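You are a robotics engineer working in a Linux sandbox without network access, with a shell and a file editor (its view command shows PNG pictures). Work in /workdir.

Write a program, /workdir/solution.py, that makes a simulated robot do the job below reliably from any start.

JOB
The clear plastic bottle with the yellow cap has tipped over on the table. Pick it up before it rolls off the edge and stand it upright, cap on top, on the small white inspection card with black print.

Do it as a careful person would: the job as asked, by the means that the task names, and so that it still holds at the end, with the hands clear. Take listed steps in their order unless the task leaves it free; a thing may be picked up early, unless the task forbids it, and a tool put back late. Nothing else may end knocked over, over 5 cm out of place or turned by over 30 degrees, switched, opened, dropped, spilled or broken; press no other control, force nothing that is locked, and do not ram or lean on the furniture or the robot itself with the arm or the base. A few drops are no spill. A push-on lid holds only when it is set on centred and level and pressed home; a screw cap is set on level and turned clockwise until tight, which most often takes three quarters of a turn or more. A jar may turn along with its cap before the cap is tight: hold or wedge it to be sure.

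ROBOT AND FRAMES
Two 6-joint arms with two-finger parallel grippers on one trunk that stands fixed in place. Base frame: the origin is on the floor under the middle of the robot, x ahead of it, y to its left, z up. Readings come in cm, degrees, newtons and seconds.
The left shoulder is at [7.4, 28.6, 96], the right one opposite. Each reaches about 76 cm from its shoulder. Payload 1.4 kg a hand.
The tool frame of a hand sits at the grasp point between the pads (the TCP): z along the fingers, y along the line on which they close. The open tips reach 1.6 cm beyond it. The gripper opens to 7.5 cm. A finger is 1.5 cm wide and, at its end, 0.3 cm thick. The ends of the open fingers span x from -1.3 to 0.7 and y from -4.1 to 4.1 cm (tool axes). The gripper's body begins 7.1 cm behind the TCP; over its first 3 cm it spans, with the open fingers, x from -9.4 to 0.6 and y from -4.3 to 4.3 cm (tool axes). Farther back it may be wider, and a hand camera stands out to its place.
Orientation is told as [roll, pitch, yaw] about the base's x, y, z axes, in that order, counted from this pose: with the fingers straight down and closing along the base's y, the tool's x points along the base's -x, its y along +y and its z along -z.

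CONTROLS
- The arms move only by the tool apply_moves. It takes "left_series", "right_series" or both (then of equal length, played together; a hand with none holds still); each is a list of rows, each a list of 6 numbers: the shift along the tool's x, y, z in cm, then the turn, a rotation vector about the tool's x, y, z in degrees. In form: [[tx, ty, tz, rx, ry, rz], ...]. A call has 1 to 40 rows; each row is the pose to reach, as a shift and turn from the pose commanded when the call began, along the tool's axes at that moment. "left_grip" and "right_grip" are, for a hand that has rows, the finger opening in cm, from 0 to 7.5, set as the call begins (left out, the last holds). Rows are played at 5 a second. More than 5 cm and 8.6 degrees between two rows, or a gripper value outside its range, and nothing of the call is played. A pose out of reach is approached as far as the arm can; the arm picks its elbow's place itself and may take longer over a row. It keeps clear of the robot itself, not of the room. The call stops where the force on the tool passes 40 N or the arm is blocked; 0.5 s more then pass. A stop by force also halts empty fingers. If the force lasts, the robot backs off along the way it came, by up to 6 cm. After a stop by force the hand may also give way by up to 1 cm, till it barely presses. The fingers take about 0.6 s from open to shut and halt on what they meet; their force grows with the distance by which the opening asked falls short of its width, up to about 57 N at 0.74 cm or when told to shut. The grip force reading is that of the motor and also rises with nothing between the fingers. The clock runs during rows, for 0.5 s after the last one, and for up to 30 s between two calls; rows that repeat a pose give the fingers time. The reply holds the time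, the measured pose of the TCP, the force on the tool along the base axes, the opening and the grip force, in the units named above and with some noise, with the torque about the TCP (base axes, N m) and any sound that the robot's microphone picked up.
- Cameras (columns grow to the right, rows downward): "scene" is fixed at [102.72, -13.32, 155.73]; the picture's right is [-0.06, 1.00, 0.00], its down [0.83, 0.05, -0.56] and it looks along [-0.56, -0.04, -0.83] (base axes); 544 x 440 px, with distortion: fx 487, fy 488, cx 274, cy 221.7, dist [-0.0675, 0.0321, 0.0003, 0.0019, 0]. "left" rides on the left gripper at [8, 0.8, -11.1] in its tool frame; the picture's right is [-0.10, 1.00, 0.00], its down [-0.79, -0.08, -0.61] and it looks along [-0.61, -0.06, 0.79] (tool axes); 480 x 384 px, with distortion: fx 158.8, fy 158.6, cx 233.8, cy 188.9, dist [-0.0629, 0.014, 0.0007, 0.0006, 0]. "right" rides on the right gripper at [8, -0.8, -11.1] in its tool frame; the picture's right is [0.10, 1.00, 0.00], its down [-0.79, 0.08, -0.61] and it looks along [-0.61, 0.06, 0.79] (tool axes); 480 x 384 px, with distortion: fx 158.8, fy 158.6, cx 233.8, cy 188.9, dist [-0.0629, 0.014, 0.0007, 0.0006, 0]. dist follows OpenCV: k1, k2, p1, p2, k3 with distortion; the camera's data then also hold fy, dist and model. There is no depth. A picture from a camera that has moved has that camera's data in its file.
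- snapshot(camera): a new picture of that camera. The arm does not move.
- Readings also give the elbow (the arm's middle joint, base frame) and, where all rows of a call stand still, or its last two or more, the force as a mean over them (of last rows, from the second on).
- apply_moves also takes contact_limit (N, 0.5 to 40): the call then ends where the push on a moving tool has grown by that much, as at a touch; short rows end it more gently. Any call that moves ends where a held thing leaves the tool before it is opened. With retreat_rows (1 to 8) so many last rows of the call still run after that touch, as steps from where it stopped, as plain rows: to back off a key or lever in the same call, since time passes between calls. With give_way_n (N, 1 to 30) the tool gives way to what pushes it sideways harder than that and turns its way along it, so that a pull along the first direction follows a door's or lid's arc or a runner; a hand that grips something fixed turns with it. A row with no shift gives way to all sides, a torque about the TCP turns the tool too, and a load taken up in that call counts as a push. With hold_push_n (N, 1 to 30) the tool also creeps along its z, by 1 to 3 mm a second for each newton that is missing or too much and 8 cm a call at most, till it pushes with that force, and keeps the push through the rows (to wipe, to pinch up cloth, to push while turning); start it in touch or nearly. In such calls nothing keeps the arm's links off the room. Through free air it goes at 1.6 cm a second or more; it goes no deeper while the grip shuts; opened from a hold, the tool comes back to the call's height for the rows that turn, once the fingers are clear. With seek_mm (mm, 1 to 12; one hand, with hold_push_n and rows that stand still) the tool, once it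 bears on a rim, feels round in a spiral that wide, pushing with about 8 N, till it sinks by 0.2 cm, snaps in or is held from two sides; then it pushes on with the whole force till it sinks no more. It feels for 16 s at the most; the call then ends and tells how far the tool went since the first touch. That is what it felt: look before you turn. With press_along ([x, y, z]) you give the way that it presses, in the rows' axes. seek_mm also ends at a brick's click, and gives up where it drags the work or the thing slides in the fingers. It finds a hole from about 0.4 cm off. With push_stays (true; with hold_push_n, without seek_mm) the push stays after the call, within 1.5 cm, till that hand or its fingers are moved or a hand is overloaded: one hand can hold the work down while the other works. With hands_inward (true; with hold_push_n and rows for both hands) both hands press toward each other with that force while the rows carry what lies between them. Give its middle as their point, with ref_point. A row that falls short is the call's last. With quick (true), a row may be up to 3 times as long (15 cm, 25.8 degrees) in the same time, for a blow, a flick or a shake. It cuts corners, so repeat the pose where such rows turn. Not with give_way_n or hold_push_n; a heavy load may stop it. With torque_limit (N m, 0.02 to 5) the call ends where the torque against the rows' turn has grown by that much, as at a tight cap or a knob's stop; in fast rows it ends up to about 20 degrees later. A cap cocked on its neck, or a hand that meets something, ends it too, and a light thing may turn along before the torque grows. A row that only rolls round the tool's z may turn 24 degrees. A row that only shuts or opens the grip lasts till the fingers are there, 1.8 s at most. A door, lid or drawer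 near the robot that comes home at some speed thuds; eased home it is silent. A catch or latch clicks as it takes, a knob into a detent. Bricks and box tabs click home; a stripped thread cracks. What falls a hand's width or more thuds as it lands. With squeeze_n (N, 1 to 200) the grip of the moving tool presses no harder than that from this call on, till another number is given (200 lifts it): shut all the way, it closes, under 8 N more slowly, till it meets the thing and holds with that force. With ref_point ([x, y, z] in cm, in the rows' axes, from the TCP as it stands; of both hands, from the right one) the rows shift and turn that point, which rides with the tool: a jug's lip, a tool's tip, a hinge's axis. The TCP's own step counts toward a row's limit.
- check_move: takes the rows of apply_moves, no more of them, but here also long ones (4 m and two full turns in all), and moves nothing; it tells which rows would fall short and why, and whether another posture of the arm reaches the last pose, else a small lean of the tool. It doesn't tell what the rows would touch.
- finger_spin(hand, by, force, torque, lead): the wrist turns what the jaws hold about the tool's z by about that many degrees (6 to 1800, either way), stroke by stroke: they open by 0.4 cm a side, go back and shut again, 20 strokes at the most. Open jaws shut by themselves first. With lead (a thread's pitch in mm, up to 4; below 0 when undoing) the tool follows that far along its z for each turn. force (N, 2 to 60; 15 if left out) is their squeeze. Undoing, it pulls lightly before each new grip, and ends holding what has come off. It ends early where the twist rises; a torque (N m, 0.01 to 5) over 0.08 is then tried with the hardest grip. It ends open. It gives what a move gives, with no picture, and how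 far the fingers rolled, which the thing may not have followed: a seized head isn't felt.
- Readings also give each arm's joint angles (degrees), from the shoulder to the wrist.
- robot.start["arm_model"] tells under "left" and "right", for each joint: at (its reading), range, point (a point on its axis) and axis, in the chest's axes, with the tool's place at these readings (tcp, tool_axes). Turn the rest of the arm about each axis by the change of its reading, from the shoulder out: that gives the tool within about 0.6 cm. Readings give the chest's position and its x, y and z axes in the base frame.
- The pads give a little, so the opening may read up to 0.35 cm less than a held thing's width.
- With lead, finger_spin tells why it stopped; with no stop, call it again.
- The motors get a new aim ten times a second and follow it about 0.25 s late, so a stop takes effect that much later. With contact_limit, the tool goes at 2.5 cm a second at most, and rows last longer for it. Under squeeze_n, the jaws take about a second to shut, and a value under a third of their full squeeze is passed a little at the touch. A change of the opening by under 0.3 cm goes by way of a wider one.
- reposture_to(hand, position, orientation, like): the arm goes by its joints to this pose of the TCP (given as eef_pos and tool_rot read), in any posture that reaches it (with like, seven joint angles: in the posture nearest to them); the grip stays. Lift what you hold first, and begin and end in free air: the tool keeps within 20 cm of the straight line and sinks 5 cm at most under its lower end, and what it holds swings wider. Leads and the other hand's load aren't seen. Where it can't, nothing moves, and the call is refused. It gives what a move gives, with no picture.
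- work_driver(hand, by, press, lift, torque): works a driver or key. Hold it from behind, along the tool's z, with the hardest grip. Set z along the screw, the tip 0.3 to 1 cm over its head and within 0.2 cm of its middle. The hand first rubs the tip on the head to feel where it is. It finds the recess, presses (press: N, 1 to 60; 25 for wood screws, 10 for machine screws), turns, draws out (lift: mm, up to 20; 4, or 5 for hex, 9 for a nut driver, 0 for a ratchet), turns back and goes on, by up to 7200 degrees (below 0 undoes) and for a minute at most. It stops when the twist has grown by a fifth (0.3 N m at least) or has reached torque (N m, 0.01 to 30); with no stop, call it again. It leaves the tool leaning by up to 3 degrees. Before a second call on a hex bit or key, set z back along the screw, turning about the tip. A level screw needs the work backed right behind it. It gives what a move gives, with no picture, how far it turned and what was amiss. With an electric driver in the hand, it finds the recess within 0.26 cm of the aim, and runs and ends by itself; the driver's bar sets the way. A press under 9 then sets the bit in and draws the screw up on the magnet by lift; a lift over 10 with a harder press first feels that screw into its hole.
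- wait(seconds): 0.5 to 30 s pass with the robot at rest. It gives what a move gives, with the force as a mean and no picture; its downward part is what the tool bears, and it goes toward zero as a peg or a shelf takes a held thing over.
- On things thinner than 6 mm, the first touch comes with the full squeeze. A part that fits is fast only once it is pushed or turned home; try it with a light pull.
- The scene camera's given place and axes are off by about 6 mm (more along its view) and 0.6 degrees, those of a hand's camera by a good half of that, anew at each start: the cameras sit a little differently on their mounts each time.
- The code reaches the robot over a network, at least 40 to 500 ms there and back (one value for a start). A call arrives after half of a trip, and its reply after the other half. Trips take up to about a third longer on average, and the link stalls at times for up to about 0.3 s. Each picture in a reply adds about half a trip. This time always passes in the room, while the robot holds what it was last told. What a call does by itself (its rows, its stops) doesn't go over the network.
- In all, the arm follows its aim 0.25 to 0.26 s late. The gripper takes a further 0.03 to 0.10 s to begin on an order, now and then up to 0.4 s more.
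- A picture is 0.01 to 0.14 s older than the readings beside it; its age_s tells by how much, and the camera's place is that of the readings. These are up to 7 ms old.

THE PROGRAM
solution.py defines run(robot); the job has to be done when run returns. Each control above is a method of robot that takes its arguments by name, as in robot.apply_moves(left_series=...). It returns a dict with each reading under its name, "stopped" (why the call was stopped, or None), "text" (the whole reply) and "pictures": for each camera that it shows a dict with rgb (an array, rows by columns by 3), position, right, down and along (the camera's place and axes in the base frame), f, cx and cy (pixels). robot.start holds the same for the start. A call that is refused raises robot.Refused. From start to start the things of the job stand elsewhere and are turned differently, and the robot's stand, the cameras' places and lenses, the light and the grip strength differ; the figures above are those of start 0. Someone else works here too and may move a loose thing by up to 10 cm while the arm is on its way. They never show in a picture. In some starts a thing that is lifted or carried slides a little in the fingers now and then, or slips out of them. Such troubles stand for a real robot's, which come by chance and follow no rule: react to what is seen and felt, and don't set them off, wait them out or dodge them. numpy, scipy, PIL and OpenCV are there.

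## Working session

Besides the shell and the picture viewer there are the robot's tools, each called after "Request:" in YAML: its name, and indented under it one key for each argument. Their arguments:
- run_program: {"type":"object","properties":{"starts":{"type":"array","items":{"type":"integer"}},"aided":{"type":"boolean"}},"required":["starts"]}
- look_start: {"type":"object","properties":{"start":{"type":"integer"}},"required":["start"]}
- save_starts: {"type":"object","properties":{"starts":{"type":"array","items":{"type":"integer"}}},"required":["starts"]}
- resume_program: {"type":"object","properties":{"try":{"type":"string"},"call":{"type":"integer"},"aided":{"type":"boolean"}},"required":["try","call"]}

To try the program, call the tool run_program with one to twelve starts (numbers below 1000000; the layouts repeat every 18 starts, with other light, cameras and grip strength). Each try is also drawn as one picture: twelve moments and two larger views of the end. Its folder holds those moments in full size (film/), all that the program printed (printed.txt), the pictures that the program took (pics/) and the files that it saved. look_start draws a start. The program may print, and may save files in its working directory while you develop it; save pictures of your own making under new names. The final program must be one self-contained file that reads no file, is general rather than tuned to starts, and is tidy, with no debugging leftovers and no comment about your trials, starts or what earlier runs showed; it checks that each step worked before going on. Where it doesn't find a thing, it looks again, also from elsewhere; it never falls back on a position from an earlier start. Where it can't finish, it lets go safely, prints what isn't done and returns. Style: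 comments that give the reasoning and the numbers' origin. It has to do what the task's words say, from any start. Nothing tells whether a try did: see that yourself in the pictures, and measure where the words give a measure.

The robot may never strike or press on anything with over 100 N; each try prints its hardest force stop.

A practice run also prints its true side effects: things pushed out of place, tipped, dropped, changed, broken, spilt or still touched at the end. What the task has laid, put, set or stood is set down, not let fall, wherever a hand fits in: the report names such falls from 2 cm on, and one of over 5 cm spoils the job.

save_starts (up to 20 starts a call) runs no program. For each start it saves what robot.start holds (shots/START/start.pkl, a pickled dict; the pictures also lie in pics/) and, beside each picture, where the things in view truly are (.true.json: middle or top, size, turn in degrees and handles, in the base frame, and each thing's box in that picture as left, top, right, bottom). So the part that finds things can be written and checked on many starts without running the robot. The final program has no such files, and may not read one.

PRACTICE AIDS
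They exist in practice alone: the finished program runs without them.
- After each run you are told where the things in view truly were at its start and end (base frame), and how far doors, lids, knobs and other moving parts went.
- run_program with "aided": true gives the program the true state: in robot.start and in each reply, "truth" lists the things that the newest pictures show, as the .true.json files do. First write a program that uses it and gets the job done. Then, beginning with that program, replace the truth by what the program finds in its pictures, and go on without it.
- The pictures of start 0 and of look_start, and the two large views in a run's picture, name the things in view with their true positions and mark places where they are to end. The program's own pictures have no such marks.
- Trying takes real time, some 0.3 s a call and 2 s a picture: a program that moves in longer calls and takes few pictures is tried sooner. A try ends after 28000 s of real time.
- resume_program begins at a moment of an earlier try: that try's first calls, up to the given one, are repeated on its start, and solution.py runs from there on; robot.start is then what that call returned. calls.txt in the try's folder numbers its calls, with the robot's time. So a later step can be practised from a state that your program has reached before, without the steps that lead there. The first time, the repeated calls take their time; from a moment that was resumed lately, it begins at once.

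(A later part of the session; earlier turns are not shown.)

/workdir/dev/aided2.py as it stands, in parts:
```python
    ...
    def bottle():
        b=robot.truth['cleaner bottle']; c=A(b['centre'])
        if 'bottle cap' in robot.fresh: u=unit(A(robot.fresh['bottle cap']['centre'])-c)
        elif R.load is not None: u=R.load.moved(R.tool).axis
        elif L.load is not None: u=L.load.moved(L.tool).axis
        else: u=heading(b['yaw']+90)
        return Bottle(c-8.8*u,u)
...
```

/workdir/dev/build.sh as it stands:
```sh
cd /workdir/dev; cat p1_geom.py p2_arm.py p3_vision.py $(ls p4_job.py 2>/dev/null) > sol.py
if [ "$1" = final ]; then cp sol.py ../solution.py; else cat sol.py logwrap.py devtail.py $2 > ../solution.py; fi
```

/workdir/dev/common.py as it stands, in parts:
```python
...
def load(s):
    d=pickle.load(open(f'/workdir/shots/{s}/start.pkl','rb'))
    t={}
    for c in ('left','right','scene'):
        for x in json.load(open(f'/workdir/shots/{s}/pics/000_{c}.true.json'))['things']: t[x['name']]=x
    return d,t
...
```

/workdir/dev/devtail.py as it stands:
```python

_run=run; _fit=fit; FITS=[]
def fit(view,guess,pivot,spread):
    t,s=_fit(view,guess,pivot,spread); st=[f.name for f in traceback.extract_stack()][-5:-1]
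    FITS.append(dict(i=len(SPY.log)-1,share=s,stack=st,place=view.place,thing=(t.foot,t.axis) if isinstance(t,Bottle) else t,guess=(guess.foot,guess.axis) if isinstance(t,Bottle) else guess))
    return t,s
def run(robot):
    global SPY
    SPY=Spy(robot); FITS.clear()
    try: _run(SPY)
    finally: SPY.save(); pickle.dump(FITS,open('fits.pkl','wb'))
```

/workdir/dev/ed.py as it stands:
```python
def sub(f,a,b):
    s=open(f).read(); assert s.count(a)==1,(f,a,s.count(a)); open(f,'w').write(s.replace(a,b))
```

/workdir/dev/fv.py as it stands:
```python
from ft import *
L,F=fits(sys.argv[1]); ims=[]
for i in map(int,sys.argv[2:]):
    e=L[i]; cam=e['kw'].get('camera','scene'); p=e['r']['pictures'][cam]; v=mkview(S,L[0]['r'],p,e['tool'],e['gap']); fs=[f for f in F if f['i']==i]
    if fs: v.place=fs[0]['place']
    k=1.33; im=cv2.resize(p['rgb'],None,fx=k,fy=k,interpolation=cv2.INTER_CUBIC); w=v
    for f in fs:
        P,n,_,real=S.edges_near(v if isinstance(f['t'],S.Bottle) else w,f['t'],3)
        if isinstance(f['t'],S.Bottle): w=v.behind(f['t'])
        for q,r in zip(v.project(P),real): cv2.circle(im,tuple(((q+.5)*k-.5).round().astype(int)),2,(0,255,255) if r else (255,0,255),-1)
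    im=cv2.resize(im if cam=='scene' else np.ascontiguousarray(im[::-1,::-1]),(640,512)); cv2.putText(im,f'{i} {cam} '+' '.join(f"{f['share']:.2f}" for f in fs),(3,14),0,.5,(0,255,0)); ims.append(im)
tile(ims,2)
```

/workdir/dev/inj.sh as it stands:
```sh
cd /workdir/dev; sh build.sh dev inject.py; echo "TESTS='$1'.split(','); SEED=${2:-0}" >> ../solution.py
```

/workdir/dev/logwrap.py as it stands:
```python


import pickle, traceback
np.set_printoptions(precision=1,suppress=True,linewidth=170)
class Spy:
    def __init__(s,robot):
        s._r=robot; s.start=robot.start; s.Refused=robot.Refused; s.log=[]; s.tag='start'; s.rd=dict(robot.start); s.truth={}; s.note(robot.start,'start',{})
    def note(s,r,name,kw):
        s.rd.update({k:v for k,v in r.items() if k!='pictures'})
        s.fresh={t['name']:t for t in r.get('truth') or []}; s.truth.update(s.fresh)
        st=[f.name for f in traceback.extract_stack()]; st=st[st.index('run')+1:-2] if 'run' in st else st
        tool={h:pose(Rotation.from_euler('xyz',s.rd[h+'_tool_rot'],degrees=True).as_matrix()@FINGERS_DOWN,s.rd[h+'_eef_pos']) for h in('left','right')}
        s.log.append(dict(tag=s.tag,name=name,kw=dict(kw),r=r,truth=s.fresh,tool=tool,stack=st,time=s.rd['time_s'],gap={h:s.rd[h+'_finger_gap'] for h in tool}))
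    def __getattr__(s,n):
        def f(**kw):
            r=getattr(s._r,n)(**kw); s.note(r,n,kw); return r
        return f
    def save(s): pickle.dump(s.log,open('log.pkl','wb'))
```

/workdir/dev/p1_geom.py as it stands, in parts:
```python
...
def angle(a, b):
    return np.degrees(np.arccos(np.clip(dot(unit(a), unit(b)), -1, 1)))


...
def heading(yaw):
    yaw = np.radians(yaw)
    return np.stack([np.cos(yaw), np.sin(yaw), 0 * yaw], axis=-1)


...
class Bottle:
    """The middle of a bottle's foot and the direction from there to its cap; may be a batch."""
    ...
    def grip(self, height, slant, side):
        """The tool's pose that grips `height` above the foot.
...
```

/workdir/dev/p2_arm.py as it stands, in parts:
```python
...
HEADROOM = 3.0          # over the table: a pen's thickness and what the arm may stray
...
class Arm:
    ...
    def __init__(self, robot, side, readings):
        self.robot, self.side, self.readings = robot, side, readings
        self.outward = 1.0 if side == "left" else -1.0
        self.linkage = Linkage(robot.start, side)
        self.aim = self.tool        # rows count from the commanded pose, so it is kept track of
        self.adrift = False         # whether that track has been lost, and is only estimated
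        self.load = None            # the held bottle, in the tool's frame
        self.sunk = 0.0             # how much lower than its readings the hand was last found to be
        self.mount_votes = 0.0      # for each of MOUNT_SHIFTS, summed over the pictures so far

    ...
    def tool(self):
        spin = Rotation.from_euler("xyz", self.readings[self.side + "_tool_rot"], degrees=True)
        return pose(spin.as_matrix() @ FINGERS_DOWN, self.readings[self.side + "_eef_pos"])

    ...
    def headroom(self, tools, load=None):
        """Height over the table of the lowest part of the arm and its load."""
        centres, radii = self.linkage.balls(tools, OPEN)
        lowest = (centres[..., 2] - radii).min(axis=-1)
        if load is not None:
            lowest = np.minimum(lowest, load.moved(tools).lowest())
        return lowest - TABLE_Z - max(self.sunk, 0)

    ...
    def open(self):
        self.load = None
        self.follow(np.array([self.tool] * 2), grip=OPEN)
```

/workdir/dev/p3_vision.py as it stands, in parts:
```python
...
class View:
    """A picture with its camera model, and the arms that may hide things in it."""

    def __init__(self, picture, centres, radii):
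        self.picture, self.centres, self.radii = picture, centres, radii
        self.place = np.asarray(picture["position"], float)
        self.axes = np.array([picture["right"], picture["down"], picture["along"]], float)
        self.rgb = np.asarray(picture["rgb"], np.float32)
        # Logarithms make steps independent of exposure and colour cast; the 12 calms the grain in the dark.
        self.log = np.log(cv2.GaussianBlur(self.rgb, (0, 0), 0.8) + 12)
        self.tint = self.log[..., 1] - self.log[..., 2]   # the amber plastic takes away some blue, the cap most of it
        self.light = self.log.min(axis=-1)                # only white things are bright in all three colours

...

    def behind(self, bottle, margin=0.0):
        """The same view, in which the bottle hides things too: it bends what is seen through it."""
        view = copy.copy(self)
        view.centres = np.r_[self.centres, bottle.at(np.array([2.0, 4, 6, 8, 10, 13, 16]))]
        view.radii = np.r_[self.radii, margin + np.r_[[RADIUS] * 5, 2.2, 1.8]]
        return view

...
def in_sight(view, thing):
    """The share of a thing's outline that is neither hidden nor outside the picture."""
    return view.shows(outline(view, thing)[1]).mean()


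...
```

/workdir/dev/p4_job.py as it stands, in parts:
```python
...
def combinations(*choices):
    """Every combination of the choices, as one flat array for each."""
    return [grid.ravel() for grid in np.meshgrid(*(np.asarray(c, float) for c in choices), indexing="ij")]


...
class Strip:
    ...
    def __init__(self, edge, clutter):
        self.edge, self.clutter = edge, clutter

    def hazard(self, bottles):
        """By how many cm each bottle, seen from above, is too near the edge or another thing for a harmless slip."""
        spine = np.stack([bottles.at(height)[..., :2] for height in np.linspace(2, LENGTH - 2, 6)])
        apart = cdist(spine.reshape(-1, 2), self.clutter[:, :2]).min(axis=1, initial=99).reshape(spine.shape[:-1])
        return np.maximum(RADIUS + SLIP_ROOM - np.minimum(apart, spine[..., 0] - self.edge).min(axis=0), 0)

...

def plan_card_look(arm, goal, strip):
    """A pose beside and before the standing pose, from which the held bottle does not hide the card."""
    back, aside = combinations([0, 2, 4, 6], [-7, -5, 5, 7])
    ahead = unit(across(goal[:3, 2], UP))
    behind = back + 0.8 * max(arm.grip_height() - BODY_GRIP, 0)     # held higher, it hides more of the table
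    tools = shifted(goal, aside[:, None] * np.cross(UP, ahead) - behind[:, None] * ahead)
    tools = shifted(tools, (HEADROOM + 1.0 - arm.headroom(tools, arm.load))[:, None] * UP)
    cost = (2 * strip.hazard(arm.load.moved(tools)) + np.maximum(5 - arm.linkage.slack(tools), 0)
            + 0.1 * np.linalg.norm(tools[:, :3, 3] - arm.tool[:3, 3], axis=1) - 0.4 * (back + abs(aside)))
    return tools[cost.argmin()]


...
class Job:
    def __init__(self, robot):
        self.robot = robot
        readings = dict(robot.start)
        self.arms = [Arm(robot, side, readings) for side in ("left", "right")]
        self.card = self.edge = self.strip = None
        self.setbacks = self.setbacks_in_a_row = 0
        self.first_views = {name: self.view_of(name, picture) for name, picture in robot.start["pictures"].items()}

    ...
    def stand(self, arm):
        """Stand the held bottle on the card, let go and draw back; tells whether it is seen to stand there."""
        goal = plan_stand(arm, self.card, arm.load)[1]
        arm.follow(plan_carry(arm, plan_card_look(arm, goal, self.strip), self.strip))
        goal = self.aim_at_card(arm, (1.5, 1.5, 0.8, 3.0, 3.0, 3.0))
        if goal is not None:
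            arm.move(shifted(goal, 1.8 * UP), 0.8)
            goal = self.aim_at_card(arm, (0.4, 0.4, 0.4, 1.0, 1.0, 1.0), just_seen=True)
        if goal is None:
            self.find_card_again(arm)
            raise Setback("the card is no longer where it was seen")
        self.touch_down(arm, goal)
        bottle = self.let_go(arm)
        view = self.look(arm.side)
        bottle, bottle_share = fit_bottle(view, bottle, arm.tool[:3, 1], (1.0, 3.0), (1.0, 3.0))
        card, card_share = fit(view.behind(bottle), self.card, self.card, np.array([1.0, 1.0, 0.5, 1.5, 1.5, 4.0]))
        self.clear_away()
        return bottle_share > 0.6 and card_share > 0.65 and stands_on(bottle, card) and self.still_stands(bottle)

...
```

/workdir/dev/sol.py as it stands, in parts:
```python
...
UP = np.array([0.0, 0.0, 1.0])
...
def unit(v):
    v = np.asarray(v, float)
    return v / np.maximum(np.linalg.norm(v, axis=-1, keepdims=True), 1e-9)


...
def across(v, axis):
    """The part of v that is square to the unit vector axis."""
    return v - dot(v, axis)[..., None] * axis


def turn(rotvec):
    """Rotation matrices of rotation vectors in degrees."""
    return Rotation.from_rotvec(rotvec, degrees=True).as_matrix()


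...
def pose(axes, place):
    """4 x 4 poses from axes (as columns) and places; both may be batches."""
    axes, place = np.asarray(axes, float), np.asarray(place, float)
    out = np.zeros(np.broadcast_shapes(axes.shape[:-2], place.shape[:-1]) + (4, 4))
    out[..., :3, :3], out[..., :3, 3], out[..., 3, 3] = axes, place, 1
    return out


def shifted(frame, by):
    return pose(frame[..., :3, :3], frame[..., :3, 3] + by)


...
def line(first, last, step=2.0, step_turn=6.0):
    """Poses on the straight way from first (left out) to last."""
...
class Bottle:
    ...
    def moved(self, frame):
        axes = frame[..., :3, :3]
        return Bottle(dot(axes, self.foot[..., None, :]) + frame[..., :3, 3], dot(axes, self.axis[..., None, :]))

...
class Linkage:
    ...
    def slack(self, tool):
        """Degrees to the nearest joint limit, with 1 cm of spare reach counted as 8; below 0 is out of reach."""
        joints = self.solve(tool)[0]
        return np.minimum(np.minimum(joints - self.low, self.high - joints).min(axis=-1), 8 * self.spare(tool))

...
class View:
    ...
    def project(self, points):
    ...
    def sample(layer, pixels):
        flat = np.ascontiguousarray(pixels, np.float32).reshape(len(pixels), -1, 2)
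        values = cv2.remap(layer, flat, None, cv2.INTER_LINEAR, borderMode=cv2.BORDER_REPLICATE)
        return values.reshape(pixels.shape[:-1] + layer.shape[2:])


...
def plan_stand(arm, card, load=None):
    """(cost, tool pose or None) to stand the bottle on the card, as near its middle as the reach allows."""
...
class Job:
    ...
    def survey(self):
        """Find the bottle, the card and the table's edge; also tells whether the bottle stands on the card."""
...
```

```bash
cd /workdir/dev && python st.py '017_*'; python tl.py 017_start3 | tail -32; python ft.py 017_start3 | tail -30
```

```text
017_start1 tilt [0, 4, 2] z [0.0, 1.6, 0.1] swivel [ 0.6 -0.6] share [np.float64(0.94), np.float64(0.91), np.float64(1.0), 0.0] card n [ 0.  -1.4] off [2.1 1.5]
017_start11 tilt [0, 1, 2] z [0.0, 2.4, 0.1] swivel [1.2 1. ] share [np.float64(0.85), np.float64(0.88), np.float64(0.94), np.float64(1.0)] card n [-2.1 -0.7] off [0.2 0. ]
017_start12 tilt [0, 3, 3] z [0.0, 2.2, 0.1] swivel [-0.9 -1. ] share [np.float64(0.85), np.float64(0.85), np.float64(1.0), np.float64(1.0)] card n [-0.3 -1.9] off [0.1 0.1]
017_start13 tilt [0, 2, 5] z [0.0, 2.4, 0.2] swivel [2.1 2.3] share [np.float64(0.87), np.float64(0.85), np.float64(1.0), np.float64(1.0)] card n [-0.9  1.8] off [0.3 0.2]
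017_start15 tilt [0, 2, 2] z [0.0, 2.1, 0.1] swivel [-0.8 -1. ] share [np.float64(0.79), np.float64(0.79), np.float64(1.0), np.float64(1.0)] card n [ 2.7 -1.5] off [0.2 0.1]
017_start16 tilt [0, 1, 1] z [0.0, 2.1, 0.0] swivel [ 0.2 -0.6] share [np.float64(0.79), np.float64(0.82), np.float64(1.0), np.float64(1.0)] card n [ 1.3 -0.9] off [0.  0.2]
017_start20 tilt [0, 4, 4] z [0.0, 2.1, 0.2] swivel [-0.5 -2.1] share [np.float64(0.69), np.float64(0.84), np.float64(1.0), np.float64(0.73)] card n [-0.3  6.1] off [-1.  -1.4]
017_start3 tilt [0, 2, 1] z [0.0, 1.4, 0.0] swivel [-0.2 -0.2] share [np.float64(0.83), np.float64(0.82), np.float64(1.0), np.float64(1.0)] card n [-2.  -0.5] off [1.9 0. ]
017_start4 tilt [0, 2, 1] z [0.0, 1.8, 0.1] swivel [-0.7 -0.8] share [np.float64(0.83), np.float64(0.79), np.float64(1.0), 0.0] card n [ 1.7 -0.7] off [ 0.8 -0.6]
017_start9 tilt [0, 6, 2] z [0.0, 2.2, 0.1] swivel [-1.3 -2.6] share [np.float64(0.79), np.float64(0.82), np.float64(1.0), 0.0] card n [-0.7 -0.7] off [ 0.2 -0.6]
17 step/step/hand_over/move/fly r 31.6 7 [67.4  1.1 85. ] gap 7.51 ([68.3, -0.7, 84.4], -144.0, 72) [-1.5 -1.2 -0.8]   
18 step/step/hand_over/shut r 33.4 4 [67.3  1.1 85. ] gap 5.5 ([68.3, -0.6, 84.4], -144.0, 73) [-1.5 -1.2 -0.8]   
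19 step/step/hand_over/open l 34.6 2 [66.5  1.8 85.3] gap 7.52 ([68.3, -0.7, 84.0], -144.0, 73) [-0.4  0.1  3.3]   
20 step/step/hand_over/clear_away l 36.3 5 [62.9  6.7 88.6] gap 7.52 ([68.3, -0.6, 84.0], -144.0, 73) [-0.4  0.2 10.2]   
21 step/step/hand_over/clear_away/park/travel/fly l 40.1 15 [ 34.   29.8 100.3] gap 7.52 ([68.2, -0.6, 83.9], -144.0, 73) [-28.7 -30.4  24.9]   
22 step/step/stand r 42.1 6 [67.  -0.3 84.9] gap 5.5 ([67.6, -1.7, 84.2], -143.0, 68) [-1.  -1.2 -0.6]   
23 step/step/stand r 44.1 6 [66.2 -3.3 85.6] gap 5.5 ([66.8, -4.7, 85.1], -142.0, 60) [-0.9 -1.2 -0.6]   
24 step/step/stand r 46.1 6 [65.  -7.5 86.7] gap 5.5 ([65.3, -8.7, 86.6], -141.0, 47) [-0.6 -0.9 -0.6]   
25 step/step/stand r 47.7 3 [65.1 -7.6 87. ] gap 6.65 ([64.7, -7.4, 84.8], -137.0, 27) [ 1.7 -1.3  0.4]   
26 step/step/stand r 49.3 3 [65.1 -7.6 86.8] gap 5.42 ([64.4, -7.1, 84.7], -132.0, 33) [ 2.  -1.   0.5]   
27 step/step/stand r 51.1 5 [ 64.3 -10.6  87.3] gap 5.42 ([63.5, -10.2, 85.0], -132.0, 26) [ 2.2 -0.9  0.4]   
28 step/step/stand r 53.2 5 [ 62.9 -15.2  87.6] gap 5.42 ([62.2, -15.1, 85.2], -135.0, 14) [ 2.4 -0.6  0.4]  card->[58.3, -16.0, 76.3]  
29 step/step/stand r 54.9 5 [ 61.7 -20.   87.7] gap 5.42 ([61.0, -20.1, 85.3], -139.0, 10) [ 2.4 -0.3  0.4]   
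30 step/step/stand r 56.5 4 [ 61.1 -22.8  88.2] gap 5.42 ([60.4, -23.1, 85.8], -142.0, 16) [ 2.5 -0.1  0.4]   
31 step/step/stand/aim_at_card/look snapshot ['right']  
32 step/step/stand/find_card_again/look snapshot ['right']  
33 step/step/stand/find_card_again/look snapshot ['scene']  
34 step/step/stand r 60.9 6 [ 61.3 -23.3  89.8] gap 5.42 ([60.8, -23.3, 87.5], -145.0, 7) [ 2.4 -0.3  0.3]   
35 step/step/stand r 63.0 6 [ 59.2 -23.7  90.8] gap 5.42 ([58.7, -23.5, 88.3], -147.0, 3) [ 2.5 -0.3  0.3]   
36 step/step/stand/aim_at_card/look snapshot ['right']  
37 step/step/stand/move/fly r 65.7 6 [ 59.8 -19.4  89.6] gap 5.42 ([59.4, -19.5, 87.2], -147.0, 3) [ 2.4 -0.6  0.4]   
38 step/step/stand/move/fly r 67.5 5 [ 60.3 -16.1  88.8] gap 5.42 ([60.0, -16.3, 86.4], -147.0, 2) [ 2.3 -0.7  0.3]   
39 step/step/stand/aim_at_card/look snapshot ['right']  
40 step/step/stand/touch_down/touch_down r 69.8 4 [ 60.2 -15.9  87.5] gap 5.42 ([59.8, -16.0, 85.1], -146.0, 2) [ 2.4 -0.6  0.3]   
41 step/step/stand/touch_down/touch_down r 71.2 3 [ 60.5 -15.8  87.4] gap 5.42 ([60.3, -15.9, 85.0], -146.0, 0) [ 2.3 -0.7  0.4]   
42 step/step/stand/touch_down/touch_down r 72.5 2 [ 60.5 -15.9  87.6] gap 5.42 ([60.1, -15.9, 85.0], -146.0, 1) [ 2.5 -0.5  0.3]   
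43 step/step/stand/let_go/open r 73.6 2 [ 60.6 -16.   87.6] gap 7.51 ([60.0, -16.0, 85.0], -146.0, 0) [ 2.6 -0.5  0.2]   
44 step/step/stand/let_go/look snapshot ['right']  
45 step/step/stand/let_go r 77.4 12 [ 49.3 -18.9  90.8] gap 7.51 ([60.0, -16.0, 85.0], -146.0, 0) [ 2.5 -0.6 12.2]   
46 step/step/stand/look snapshot ['right']  
47 step/step/stand/clear_away/park/travel/fly r 81.4 13 [ 34.1 -30.1  99.9] gap 7.51 ([60.0, -16.0, 85.0], -146.0, 0) [-21.4  14.1  20.9]   
48 step/step/stand/still_stands/look snapshot ['scene']  
16 right hand_over/fit_bottle 0.77 [63.82  7.58 82.44] [ 0.44 -0.84  0.31] from [63.8   6.93 82.62] mount [ 0.2  0.1 -0. ]
31 right see_load/fit_bottle 0.14 [ 61.82 -22.57  81.61] [-0.03 -0.    1.  ] from [ 60.94 -22.87  80.45] mount [ 0.2  0.1 -0. ]
31 right see_load/fit_bottle 0.42 [ 64.09 -21.55  83.52] [-0.22 -0.06  0.97] from [ 60.94 -22.87  80.45] mount [ 0.2  0.1 -0. ]
31 right see_load/fit_bottle 0.41 [ 64.2  -21.56  83.88] [-0.36 -0.11  0.93] from [ 60.94 -22.87  80.45] mount [ 0.2  0.1 -0. ]
31 right see_load/fit_bottle 0.83 [ 60.   -25.52  78.1 ] [0.05 0.25 0.97] from [ 60.94 -22.87  78.95] mount [ 0.2  0.1 -0. ]
31 right see_load/fit_bottle 0.83 [ 60.02 -25.51  78.09] [0.04 0.25 0.97] from [ 60.94 -22.87  77.45] mount [ 0.2  0.1 -0. ]
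31 right stand/aim_at_card 0.64 [ 60.84 -13.49  76.13] [0.05 0.02 1.  ] from [ 59.11 -16.02  76.2 ] mount [ 0.2  0.1 -0. ]
32 right locate_card/find_card 0.6 [ 61.23 -12.94  75.79] [ 0.05 -0.    1.  ] from [ 62.  -14.   76.2] mount [0.2 0.1 0. ]
32 right locate_card/find_card 0.56 [90.83 17.28 76.5 ] [-0.04 -0.04  1.  ] from [89.  19.  76.2] mount [0.2 0.1 0. ]
32 right locate_card/find_card 0.62 [88.57 13.98 76.16] [ 0.03 -0.06  1.  ] from [88.  15.  76.2] mount [0.2 0.1 0. ]
32 right locate_card/find_card 0.66 [87.91 13.75 76.2 ] [ 0.06 -0.06  1.  ] from [87.  15.  76.2] mount [0.2 0.1 0. ]
32 right locate_card/find_card 0.71 [ 59.79 -15.7   77.11] [0.08 0.01 1.  ] from [ 59.11 -16.02  76.2 ] mount [0.2 0.1 0. ]
33 scene locate_card/find_card 1.0 [ 59.11 -16.27  76.7 ] [ 0.01 -0.    1.  ] from [ 59.  -16.   76.2] mount [0. 0. 0.]
36 right see_load/fit_bottle 0.8 [ 58.65 -23.62  80.33] [-0. -0.  1.] from [ 58.57 -23.68  80.3 ] mount [ 0.2  0.1 -0. ]
36 right see_load/fit_bottle 0.8 [ 58.64 -23.62  80.34] [ 0. -0.  1.] from [ 58.57 -23.68  80.3 ] mount [ 0.2  0.1 -0. ]
36 right see_load/fit_bottle 0.8 [ 58.64 -23.62  80.34] [ 0. -0.  1.] from [ 58.57 -23.68  80.3 ] mount [ 0.2  0.1 -0. ]
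36 right see_load/fit_bottle 0.78 [ 58.67 -23.61  80.32] [-0. -0.  1.] from [ 58.56 -23.68  78.8 ] mount [ 0.2  0.1 -0. ]
36 right see_load/fit_bottle 0.78 [ 58.7  -23.61  80.31] [-0.01 -0.    1.  ] from [ 58.55 -23.68  77.3 ] mount [ 0.2  0.1 -0. ]
36 right stand/aim_at_card 1.0 [ 60.14 -15.88  76.65] [-0.03 -0.    1.  ] from [ 59.11 -16.27  76.2 ] mount [ 0.2  0.1 -0. ]
39 right see_load/fit_bottle 0.82 [ 59.94 -15.98  78.34] [-0.02 -0.    1.  ] from [ 59.98 -16.02  78.34] mount [0.2 0.1 0. ]
39 right see_load/fit_bottle 0.82 [ 59.95 -15.98  78.34] [-0.02 -0.    1.  ] from [ 59.98 -16.02  78.34] mount [0.2 0.1 0. ]
39 right see_load/fit_bottle 0.82 [ 59.95 -15.98  78.34] [-0.02 -0.    1.  ] from [ 59.98 -16.02  78.34] mount [0.2 0.1 0. ]
39 right see_load/fit_bottle 0.83 [ 59.97 -15.98  78.33] [-0.02 -0.    1.  ] from [ 60.01 -16.02  76.84] mount [0.2 0.1 0. ]
39 right see_load/fit_bottle 0.82 [ 59.98 -15.98  78.33] [-0.02 -0.    1.  ] from [ 60.04 -16.03  75.34] mount [0.2 0.1 0. ]
39 right stand/aim_at_card 1.0 [ 60.14 -15.74  76.48] [-0.03 -0.01  1.  ] from [ 60.14 -15.88  76.65] mount [0.2 0.1 0. ]
44 right let_go/fit_bottle 0.84 [ 60.24 -15.85  77.03] [-0.04 -0.02  1.  ] from [ 60.3  -15.76  77.09] mount [0.2 0.1 0. ]
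46 right stand/fit_bottle 0.86 [ 60.45 -15.75  77.54] [-0.05 -0.01  1.  ] from [ 60.24 -15.85  77.03] mount [0.2 0.1 0. ]
46 right step/stand 1.0 [ 58.23 -15.82  77.64] [-0.05 -0.01  1.  ] from [ 60.14 -15.74  76.48] mount [0.2 0.1 0. ]
48 scene still_stands/fit_bottle 0.87 [ 60.11 -16.35  75.44] [0. 0. 1.] from [ 60.45 -15.75  76.  ] mount [0. 0. 0.]
48 scene locate_card/find_card 0.96 [ 59.14 -16.28  76.93] [-0.02  0.    1.  ] from [ 60.14 -15.74  76.48] mount [0. 0. 0.]
```

View /workdir/runs/017_start3/film.png

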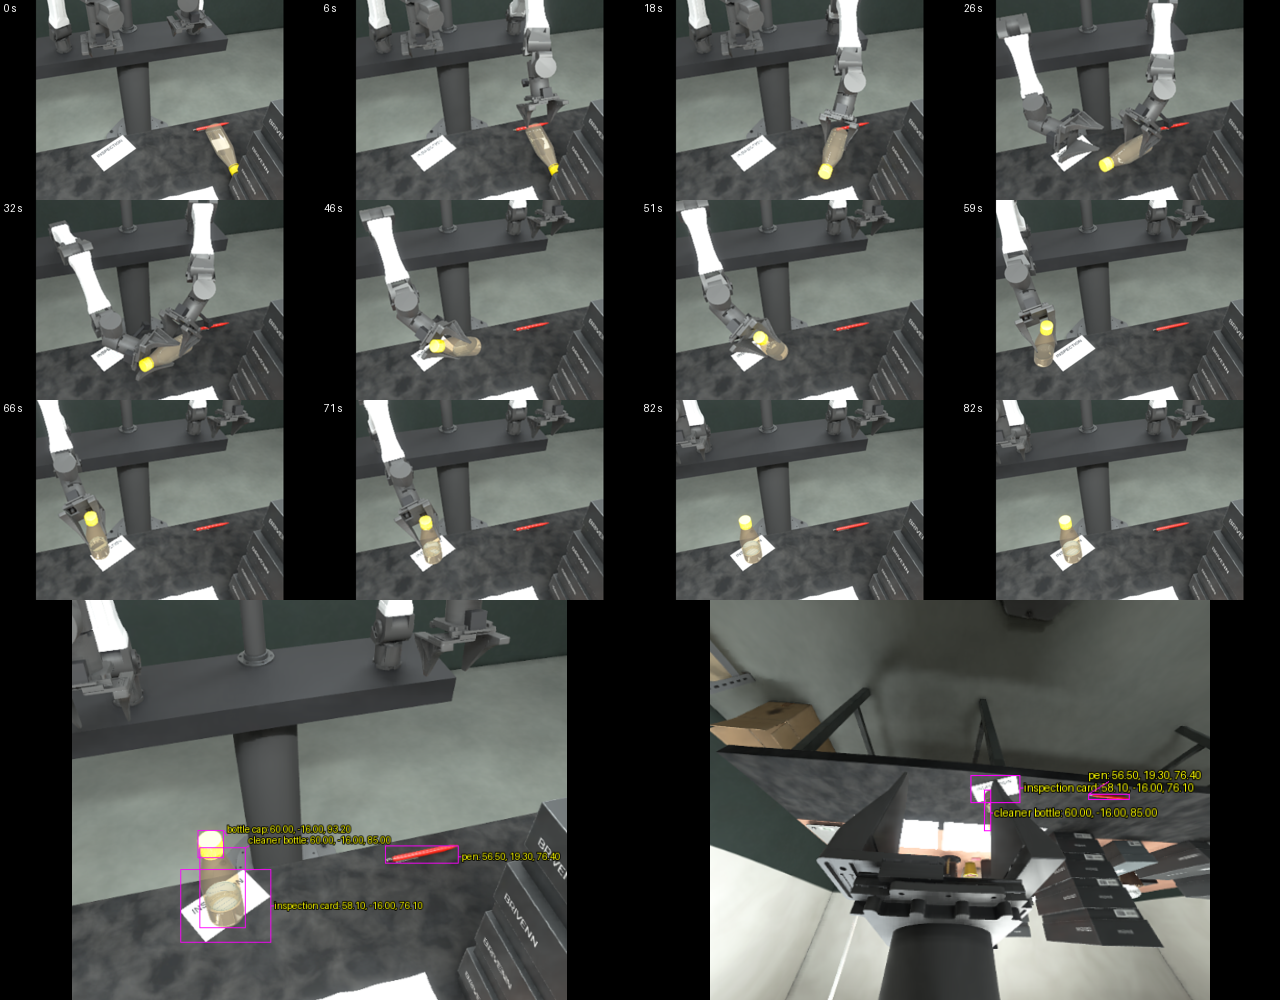

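```bash
cd /workdir/dev && python fv.py 017_start3 31 36 39 46
```

```text
(no output)
```

View /workdir/pics/a.png

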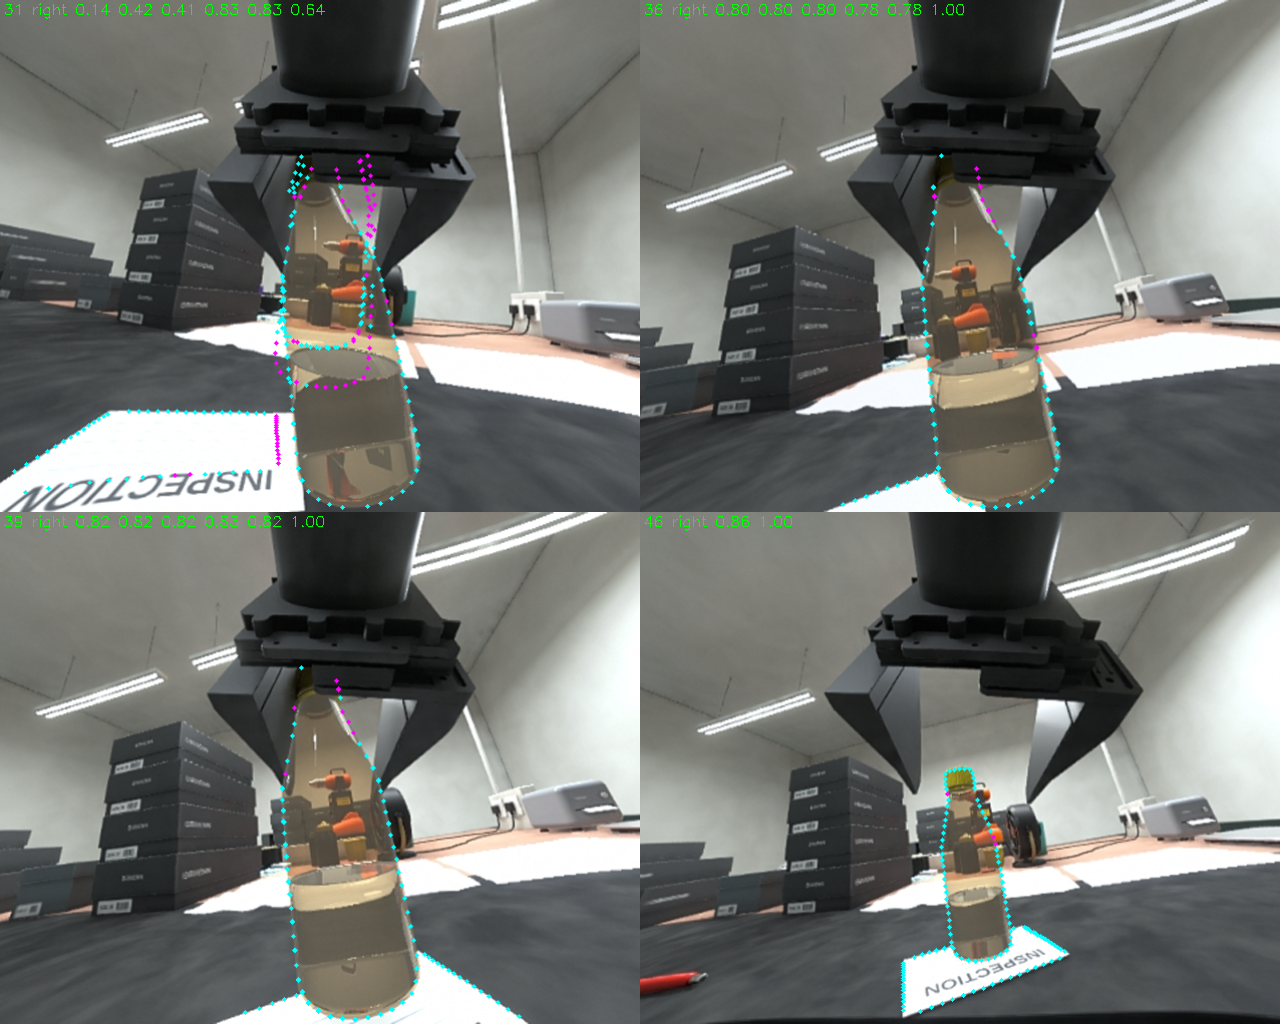

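```bash
cd /workdir/dev && cat > e32.py <<'EOF'
from ed import sub
import re
J='p4_job.py'; V='p3_vision.py'
s=open(J).read()
a=s.index('def plan_card_look'); b=s.index('\n\n# ----',a)
s=s[:a]+'''def plan_card_look(arm, goal, card, strip):
    """A pose near the standing pose from which the hand's camera sees most of the card past the held bottle."""
    back, aside, dip = combinations([0, 2, 4, 6, 8], [-7, -5, 5, 7], [0, 8, 16])
    ahead = unit(across(goal[:3, 2], UP))
    left = np.cross(UP, ahead)
    tools = pose(turn(dip[:, None] * left) @ goal[:3, :3], goal[:3, 3] + aside[:, None] * left - back[:, None] * ahead)
    tools = shifted(tools, (HEADROOM + 0.5 - arm.headroom(tools, arm.load))[:, None] * UP)
    seen = np.array([in_sight(arm.camera.behind(arm.load), there) for there in np.linalg.inv(tools) @ card])
    # The arm's errors change with its posture, so it stays as near the standing pose as a good view allows.
    cost = (2 * strip.hazard(arm.load.moved(tools)) + np.maximum(5 - arm.linkage.slack(tools), 0) - 12 * seen
            + 0.1 * np.linalg.norm(tools[:, :3, 3] - arm.tool[:3, 3], axis=1) + dip / 8 + back / 8)
    return tools[cost.argmin()]
'''+s[b:]
open(J,'w').write(s)
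sub(J,"plan_card_look(arm, goal, self.strip)","plan_card_look(arm, goal, self.card, self.strip)")
sub(V,'''    def __init__(self, picture, centres, radii):
        self.picture, self.centres, self.radii = picture, centres, radii
        self.place = np.asarray(picture["position"], float)
        self.axes = np.array([picture["right"], picture["down"], picture["along"]], float)
''','''    def __init__(self, picture, centres=np.zeros((0, 3)), radii=np.zeros(0)):
        self.picture, self.centres, self.radii = picture, centres, radii
        self.place = np.asarray(picture["position"], float)
        self.axes = np.array([picture["right"], picture["down"], picture["along"]], float)
''')
sub(V,'''    def behind(self, bottle, margin=0.0):''','''    def within(self, frame):
        """The same camera, told in another frame."""
        view = copy.copy(self)
        view.place, view.axes = (self.place - frame[:3, 3]) @ frame[:3, :3], self.axes @ frame[:3, :3]
        return view

    def behind(self, bottle, margin=0.0):''')
sub('p2_arm.py','''        self.aim = self.tool        # rows''','''        self.camera = View(robot.start["pictures"][side]).within(self.tool)     # to tell what it will see
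        self.aim = self.tool        # rows''')
EOF
python e32.py; sh build.sh; cat ft.py | head -30; ls ../shots | tr '\n' ' '
```

```text
import sys,pickle,numpy as np
import sol as S
from common import *
np.set_printoptions(precision=2,suppress=True,linewidth=190)
def fits(run):
    L=pickle.load(open(f'/workdir/runs/{run}/log.pkl','rb')); F=pickle.load(open(f'/workdir/runs/{run}/fits.pkl','rb'))
    for f in F:
        e=L[f['i']]; e['L']=L; e['i']=f['i']; f['e']=e
        f['t']=S.Bottle(*f['thing']) if isinstance(f['thing'],tuple) else f['thing']
        f['g']=S.Bottle(*f['guess']) if isinstance(f['thing'],tuple) else f['guess']
        f['cam']=e['kw'].get('camera','scene'); f['p']=e['r']['pictures'][f['cam']]
    return L,F
if __name__=='__main__':
    L,F=fits(sys.argv[1]); a,b=(int(sys.argv[2]),int(sys.argv[3])) if len(sys.argv)>2 else (0,999); ims=[]
    for f in F:
        if not a<=f['i']<=b: continue
        t,g,p,e=f['t'],f['g'],f['p'],f['e']; ax=np.array([p['right'],p['down'],p['along']])
        if 'find' in ''.join(f['stack']) and f['share']<.55: continue
        d=(t.foot,t.axis,'from',g.foot) if isinstance(t,S.Bottle) else (t[:3,3],t[:3,2],'from',g[:3,3])
        print(f['i'],f['cam'],'/'.join(f['stack'][-2:]),round(f['share'],2),*d,'mount',ax@(f['place']-p['position']))
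        v=mkview(S,L[0]['r'],p,e['tool'],e['gap']); v.place=f['place']
        ims.append(draw(S,v,[t],k=2,size=160,flip=f['cam']!='scene',text=f"{f['i']} {f['cam']} {f['share']:.2f}"))
    tile(ims,4)
0 1 10 11 12 13 14 15 16 17 18 19 2 20 21 22 23 24 25 26 27 28 29 3 30 31 32 33 34 35 36 37 38 39 4 40 41 42 43 44 45 46 47 48 49 5 50 51 52 53 55 57 6 63 65 7 70 8 88 9 
```

```bash
cd /workdir/dev && sed -i 's/cat p1_geom.py p2_arm.py p3_vision.py/cat p1_geom.py p3_vision.py p2_arm.py/' build.sh && sh build.sh && cat > ev5.py <<'EOF'
import pickle,time,numpy as np, sol as S
np.set_printoptions(precision=1,suppress=True,linewidth=190)
class R: pass
for n in range(18):
    r=R(); r.start=pickle.load(open(f'/workdir/shots/{n}/start.pkl','rb')); j=S.Job(r); b,_=j.survey()
    arm=j.arms[1]; out=[]
    for h in (7.8,10.5,13):
        B=S.Bottle(np.zeros(3),S.UP); arm.load=B.moved(np.linalg.inv(B.grip(h,115.,S.heading(0.))))
        c,goal=S.plan_stand(arm,j.card,arm.load)
        if goal is None: out.append('none'); continue
        arm.readings['right_eef_pos']=[j.edge+14,0,85]
        t0=time.time(); t=S.plan_card_look(arm,goal,j.card,j.strip); dt=time.time()-t0
        ahead=S.unit(S.across(goal[:3,2],S.UP)); d=t[:3,3]-goal[:3,3]
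        seen=S.in_sight(arm.camera.behind(arm.load),np.linalg.inv(t)@j.card)
        s2=S.in_sight(arm.camera.behind(arm.load),np.linalg.inv(S.shifted(goal,1.8*S.UP))@j.card)
        out.append('b%.0f a%+.0f d%2.0f seen %.2f/%.2f hz %.1f'%(-d@ahead,d@np.cross(S.UP,ahead),S.angle(t[:3,2],goal[:3,2]),seen,s2,j.strip.hazard(arm.load.moved(t))))
    print(n,j.card[:2,3],round(j.edge,1),' | '.join(out),'%.2f'%dt)
EOF
python ev5.py
```

```text
0 [ 64.5 -28.6] 57.1 b0 a+5 d 0 seen 0.69/0.83 hz 0.0 | b0 a+7 d 0 seen 0.41/0.45 hz 0.0 | b0 a+5 d 0 seen 0.14/0.20 hz 0.0 0.01
1 [67.9  1.7] 57.3 b4 a-7 d 0 seen 0.84/0.44 hz 0.0 | b6 a-7 d 0 seen 0.70/0.22 hz 0.0 | b4 a-7 d 0 seen 0.34/0.06 hz 0.0 0.01
2 [ 74.7 -19. ] 58.3 b6 a+7 d 0 seen 0.81/0.42 hz 0.0 | b8 a+7 d 0 seen 0.69/0.22 hz 0.0 | b8 a-7 d 8 seen 0.56/0.05 hz 0.0 0.01
3 [ 59.1 -16. ] 52.7 b0 a-7 d 0 seen 0.80/0.84 hz 0.0 | b-0 a-7 d 0 seen 0.41/0.44 hz 0.0 | b0 a-7 d 0 seen 0.22/0.19 hz 0.0 0.01
4 [ 73.3 -11.2] 58.4 b4 a-7 d 0 seen 0.81/0.41 hz 0.0 | b6 a-7 d 0 seen 0.69/0.22 hz 0.0 | b8 a-7 d 8 seen 0.55/0.05 hz 0.0 0.01
5 [ 63.9 -23.5] 50.3 b2 a-7 d 0 seen 0.97/0.69 hz 0.0 | b6 a-7 d 0 seen 0.69/0.39 hz 0.0 | b8 a-7 d 0 seen 0.55/0.19 hz 0.0 0.01
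6 [ 60.5 -20.1] 51.4 b4 a-7 d 0 seen 0.77/0.50 hz 0.0 | b0 a-7 d 0 seen 0.39/0.27 hz 0.0 | b0 a-7 d 0 seen 0.23/0.09 hz 0.0 0.01
7 [ 72.6 -16.3] 56.2 b4 a+7 d 0 seen 0.97/0.66 hz 0.0 | b8 a+7 d 0 seen 0.73/0.34 hz 0.0 | b8 a+7 d 0 seen 0.50/0.19 hz 0.0 0.01
8 [ 64.1 -25.7] 57.2 b0 a+7 d 0 seen 0.58/0.42 hz 0.0 | b-0 a-7 d 0 seen 0.52/0.25 hz 0.0 | b-0 a-7 d 0 seen 0.33/0.09 hz 0.0 0.01
9 [ 72.5 -14.6] 60.4 b4 a-7 d 0 seen 0.83/0.44 hz 0.0 | b6 a-7 d 0 seen 0.69/0.22 hz 0.0 | b-0 a+7 d 0 seen 0.23/0.05 hz 0.0 0.01
10 [ 64.  -18.8] 57.4 b2 a-7 d 0 seen 0.72/0.52 hz 0.4 | b-0 a-7 d 0 seen 0.34/0.30 hz 0.0 | b-0 a-7 d 0 seen 0.20/0.11 hz 0.0 0.01
11 [73.9 -5.6] 55.7 b4 a+7 d 0 seen 0.91/0.56 hz 0.0 | b8 a+7 d 0 seen 0.69/0.30 hz 0.0 | b6 a+7 d 0 seen 0.48/0.16 hz 0.0 0.01
12 [ 72.1 -13.5] 56.0 b4 a+7 d 8 seen 0.81/0.44 hz 0.0 | b6 a-7 d 0 seen 0.69/0.23 hz 0.0 | b8 a-7 d 8 seen 0.56/0.08 hz 0.0 0.01
13 [ 75.5 -22.9] 57.7 b6 a+7 d 0 seen 0.84/0.42 hz 0.0 | b8 a+7 d 0 seen 0.64/0.22 hz 0.0 | b8 a+7 d16 seen 0.61/0.08 hz 0.2 0.01
14 [ 68.5 -11. ] 55.4 b4 a-7 d 0 seen 0.86/0.41 hz 0.0 | b6 a-7 d 0 seen 0.67/0.25 hz 0.0 | b-0 a-7 d 0 seen 0.31/0.08 hz 0.0 0.01
15 [ 69.8 -15. ] 56.7 b2 a+5 d 0 seen 0.89/0.86 hz 0.0 | b4 a-7 d 0 seen 0.69/0.44 hz 0.0 | b8 a-7 d 0 seen 0.56/0.20 hz 0.0 0.01
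16 [59.6  7. ] 52.5 b2 a-7 d 0 seen 0.80/0.80 hz 0.0 | b4 a-7 d 0 seen 0.58/0.44 hz 0.0 | b4 a-7 d 8 seen 0.44/0.20 hz 0.0 0.01
17 [70.7 -6.8] 56.3 b4 a+7 d 0 seen 0.95/0.64 hz 0.0 | b6 a+7 d 0 seen 0.64/0.34 hz 0.0 | b6 a+7 d 0 seen 0.44/0.14 hz 0.0 0.01
```

```bash
cd /workdir/dev && cat > e33.py <<'EOF'
J='p4_job.py'
s=open(J).read()
a=s.index('def plan_card_look'); b=s.index('\n\n# ----',a)
s=s[:a]+'''def plan_card_look(arm, goal, card, strip):
    """A pose near the standing pose from which the hand's camera sees most of the card past the held bottle."""
    back, aside, spin = combinations([0, 2, 4, 6, 8], [-11, -9, -7, -5, 5, 7, 9, 11], [0, 12, 24])
    ahead = unit(across(goal[:3, 2], UP))
    tools = pose(turn(-(np.sign(aside) * spin)[:, None] * UP) @ goal[:3, :3],
                 goal[:3, 3] + aside[:, None] * np.cross(UP, ahead) - back[:, None] * ahead)
    tools = shifted(tools, (HEADROOM + 0.5 - arm.headroom(tools, arm.load))[:, None] * UP)
    seen = np.array([in_sight(arm.camera.behind(arm.load), there) for there in np.linalg.inv(tools) @ card])
    # The arm's errors change with its posture, so it stays as near the standing pose as a good view allows.
    cost = (2 * strip.hazard(arm.load.moved(tools)) + np.maximum(5 - arm.linkage.slack(tools), 0)
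            + 0.1 * np.linalg.norm(tools[:, :3, 3] - arm.tool[:3, 3], axis=1)
            + np.hypot(back, aside) / 5 + spin / 12 + 15 * (1 - seen) ** 2)
    return tools[cost.argmin()]
'''+s[b:]
open(J,'w').write(s)
EOF
python e33.py; sh build.sh; python ev5.py
```

```text
0 [ 64.5 -28.6] 57.1 b0 a+5 d 0 seen 0.69/0.83 hz 0.0 | b-0 a+11 d22 seen 0.69/0.45 hz 0.0 | b-0 a+11 d22 seen 0.48/0.20 hz 0.0 0.03
1 [67.9  1.7] 57.3 b4 a-7 d 0 seen 0.84/0.44 hz 0.0 | b6 a-9 d 0 seen 0.86/0.22 hz 0.0 | b8 a-11 d 0 seen 0.75/0.06 hz 0.0 0.03
2 [ 74.7 -19. ] 58.3 b6 a+9 d 0 seen 0.97/0.42 hz 0.0 | b8 a+7 d 0 seen 0.69/0.22 hz 0.0 | b8 a-11 d 0 seen 0.75/0.05 hz 0.0 0.02
3 [ 59.1 -16. ] 52.7 b-0 a-5 d11 seen 0.91/0.84 hz 0.0 | b2 a-11 d11 seen 0.86/0.44 hz 0.0 | b2 a-11 d 0 seen 0.50/0.19 hz 0.0 0.02
4 [ 73.3 -11.2] 58.4 b4 a-7 d 0 seen 0.81/0.41 hz 0.0 | b6 a-9 d 0 seen 0.83/0.22 hz 0.0 | b8 a-11 d 0 seen 0.75/0.05 hz 0.0 0.02
5 [ 63.9 -23.5] 50.3 b4 a+9 d 0 seen 0.92/0.69 hz 0.0 | b4 a-11 d 0 seen 0.91/0.39 hz 0.0 | b8 a-11 d 0 seen 0.83/0.19 hz 0.0 0.02
6 [ 60.5 -20.1] 51.4 b4 a-9 d 0 seen 0.89/0.50 hz 0.0 | b4 a-11 d 0 seen 0.70/0.27 hz 0.0 | b4 a-11 d 0 seen 0.59/0.09 hz 0.0 0.02
7 [ 72.6 -16.3] 56.2 b4 a+7 d 0 seen 0.97/0.66 hz 0.0 | b8 a+9 d 0 seen 0.88/0.34 hz 0.0 | b8 a+11 d 0 seen 0.72/0.19 hz 0.1 0.02
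8 [ 64.1 -25.7] 57.2 b0 a+7 d 0 seen 0.58/0.42 hz 0.0 | b-0 a-7 d 0 seen 0.52/0.25 hz 0.0 | b0 a-11 d11 seen 0.52/0.09 hz 0.0 0.02
9 [ 72.5 -14.6] 60.4 b4 a-7 d 0 seen 0.83/0.44 hz 0.0 | b6 a-9 d 0 seen 0.86/0.22 hz 0.0 | b8 a-11 d 0 seen 0.75/0.05 hz 0.0 0.02
10 [ 64.  -18.8] 57.4 b2 a-9 d 0 seen 0.86/0.52 hz 0.0 | b2 a-11 d 0 seen 0.64/0.30 hz 0.0 | b2 a-11 d 0 seen 0.52/0.11 hz 0.0 0.02
11 [73.9 -5.6] 55.7 b4 a+7 d 0 seen 0.91/0.56 hz 0.0 | b8 a+9 d 0 seen 0.84/0.30 hz 0.0 | b8 a+9 d 0 seen 0.64/0.16 hz 0.0 0.02
12 [ 72.1 -13.5] 56.0 b4 a+7 d 0 seen 0.69/0.44 hz 0.0 | b6 a-9 d 0 seen 0.84/0.23 hz 0.0 | b8 a-11 d 0 seen 0.86/0.08 hz 0.0 0.02
13 [ 75.5 -22.9] 57.7 b6 a+9 d 0 seen 1.00/0.42 hz 0.0 | b8 a+9 d 0 seen 0.83/0.22 hz 0.0 | b8 a+11 d 0 seen 0.62/0.08 hz 0.0 0.02
14 [ 68.5 -11. ] 55.4 b4 a-7 d 0 seen 0.86/0.41 hz 0.0 | b6 a-9 d 0 seen 0.88/0.25 hz 0.0 | b8 a-11 d 0 seen 0.83/0.08 hz 0.0 0.02
15 [ 69.8 -15. ] 56.7 b2 a+5 d 0 seen 0.89/0.86 hz 0.0 | b4 a-5 d 0 seen 0.67/0.44 hz 0.0 | b6 a-11 d 0 seen 0.78/0.20 hz 0.0 0.02
16 [59.6  7. ] 52.5 b2 a-9 d 0 seen 0.97/0.80 hz 0.0 | b4 a-11 d 0 seen 0.94/0.44 hz 0.0 | b8 a-11 d 0 seen 0.72/0.20 hz 0.0 0.02
17 [70.7 -6.8] 56.3 b2 a+5 d 0 seen 0.81/0.64 hz 0.0 | b4 a+9 d 0 seen 0.66/0.34 hz 0.0 | b8 a-11 d 0 seen 0.75/0.14 hz 0.0 0.02
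```

```bash
cd /workdir/dev && cat > sheet.py <<'EOF'
import pickle,numpy as np,cv2,sol as S
ims=[]
for n in (0,2,3,5,6,8,10,13,16):
    st=pickle.load(open(f'/workdir/shots/{n}/start.pkl','rb')); v=S.View(st['pictures']['scene'])
    x,y=np.meshgrid(np.arange(45,100,.25),np.arange(-56,56,.25),indexing='ij')
    im=v.sample(v.rgb,v.project(np.stack([x,y,x*0+76],-1))).astype(np.uint8).copy()
    for yy in range(-50,51,10): cv2.line(im,((yy+56)*4,0),((yy+56)*4,8),(0,255,0),1)
    cv2.putText(im,str(n),(5,25),0,.7,(0,255,0),2); ims.append(im)
cv2.imwrite('/workdir/pics/a.png',np.vstack([np.hstack(ims[i:i+3]) for i in (0,3,6)])[...,::-1])
EOF
python sheet.py
```

```text
(no output)
```

View /workdir/pics/a.png

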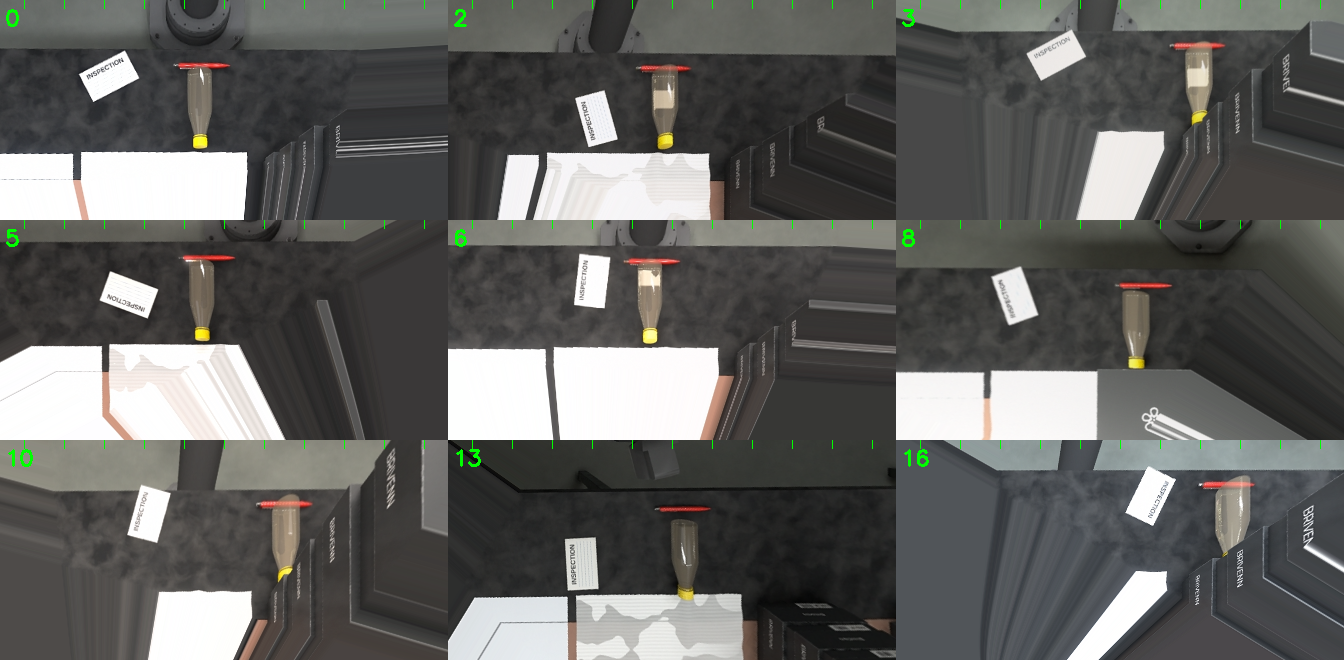

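```bash
cd /workdir/dev && sh inj.sh right,right,card,bottle,put 3
```

```text
(no output)
```

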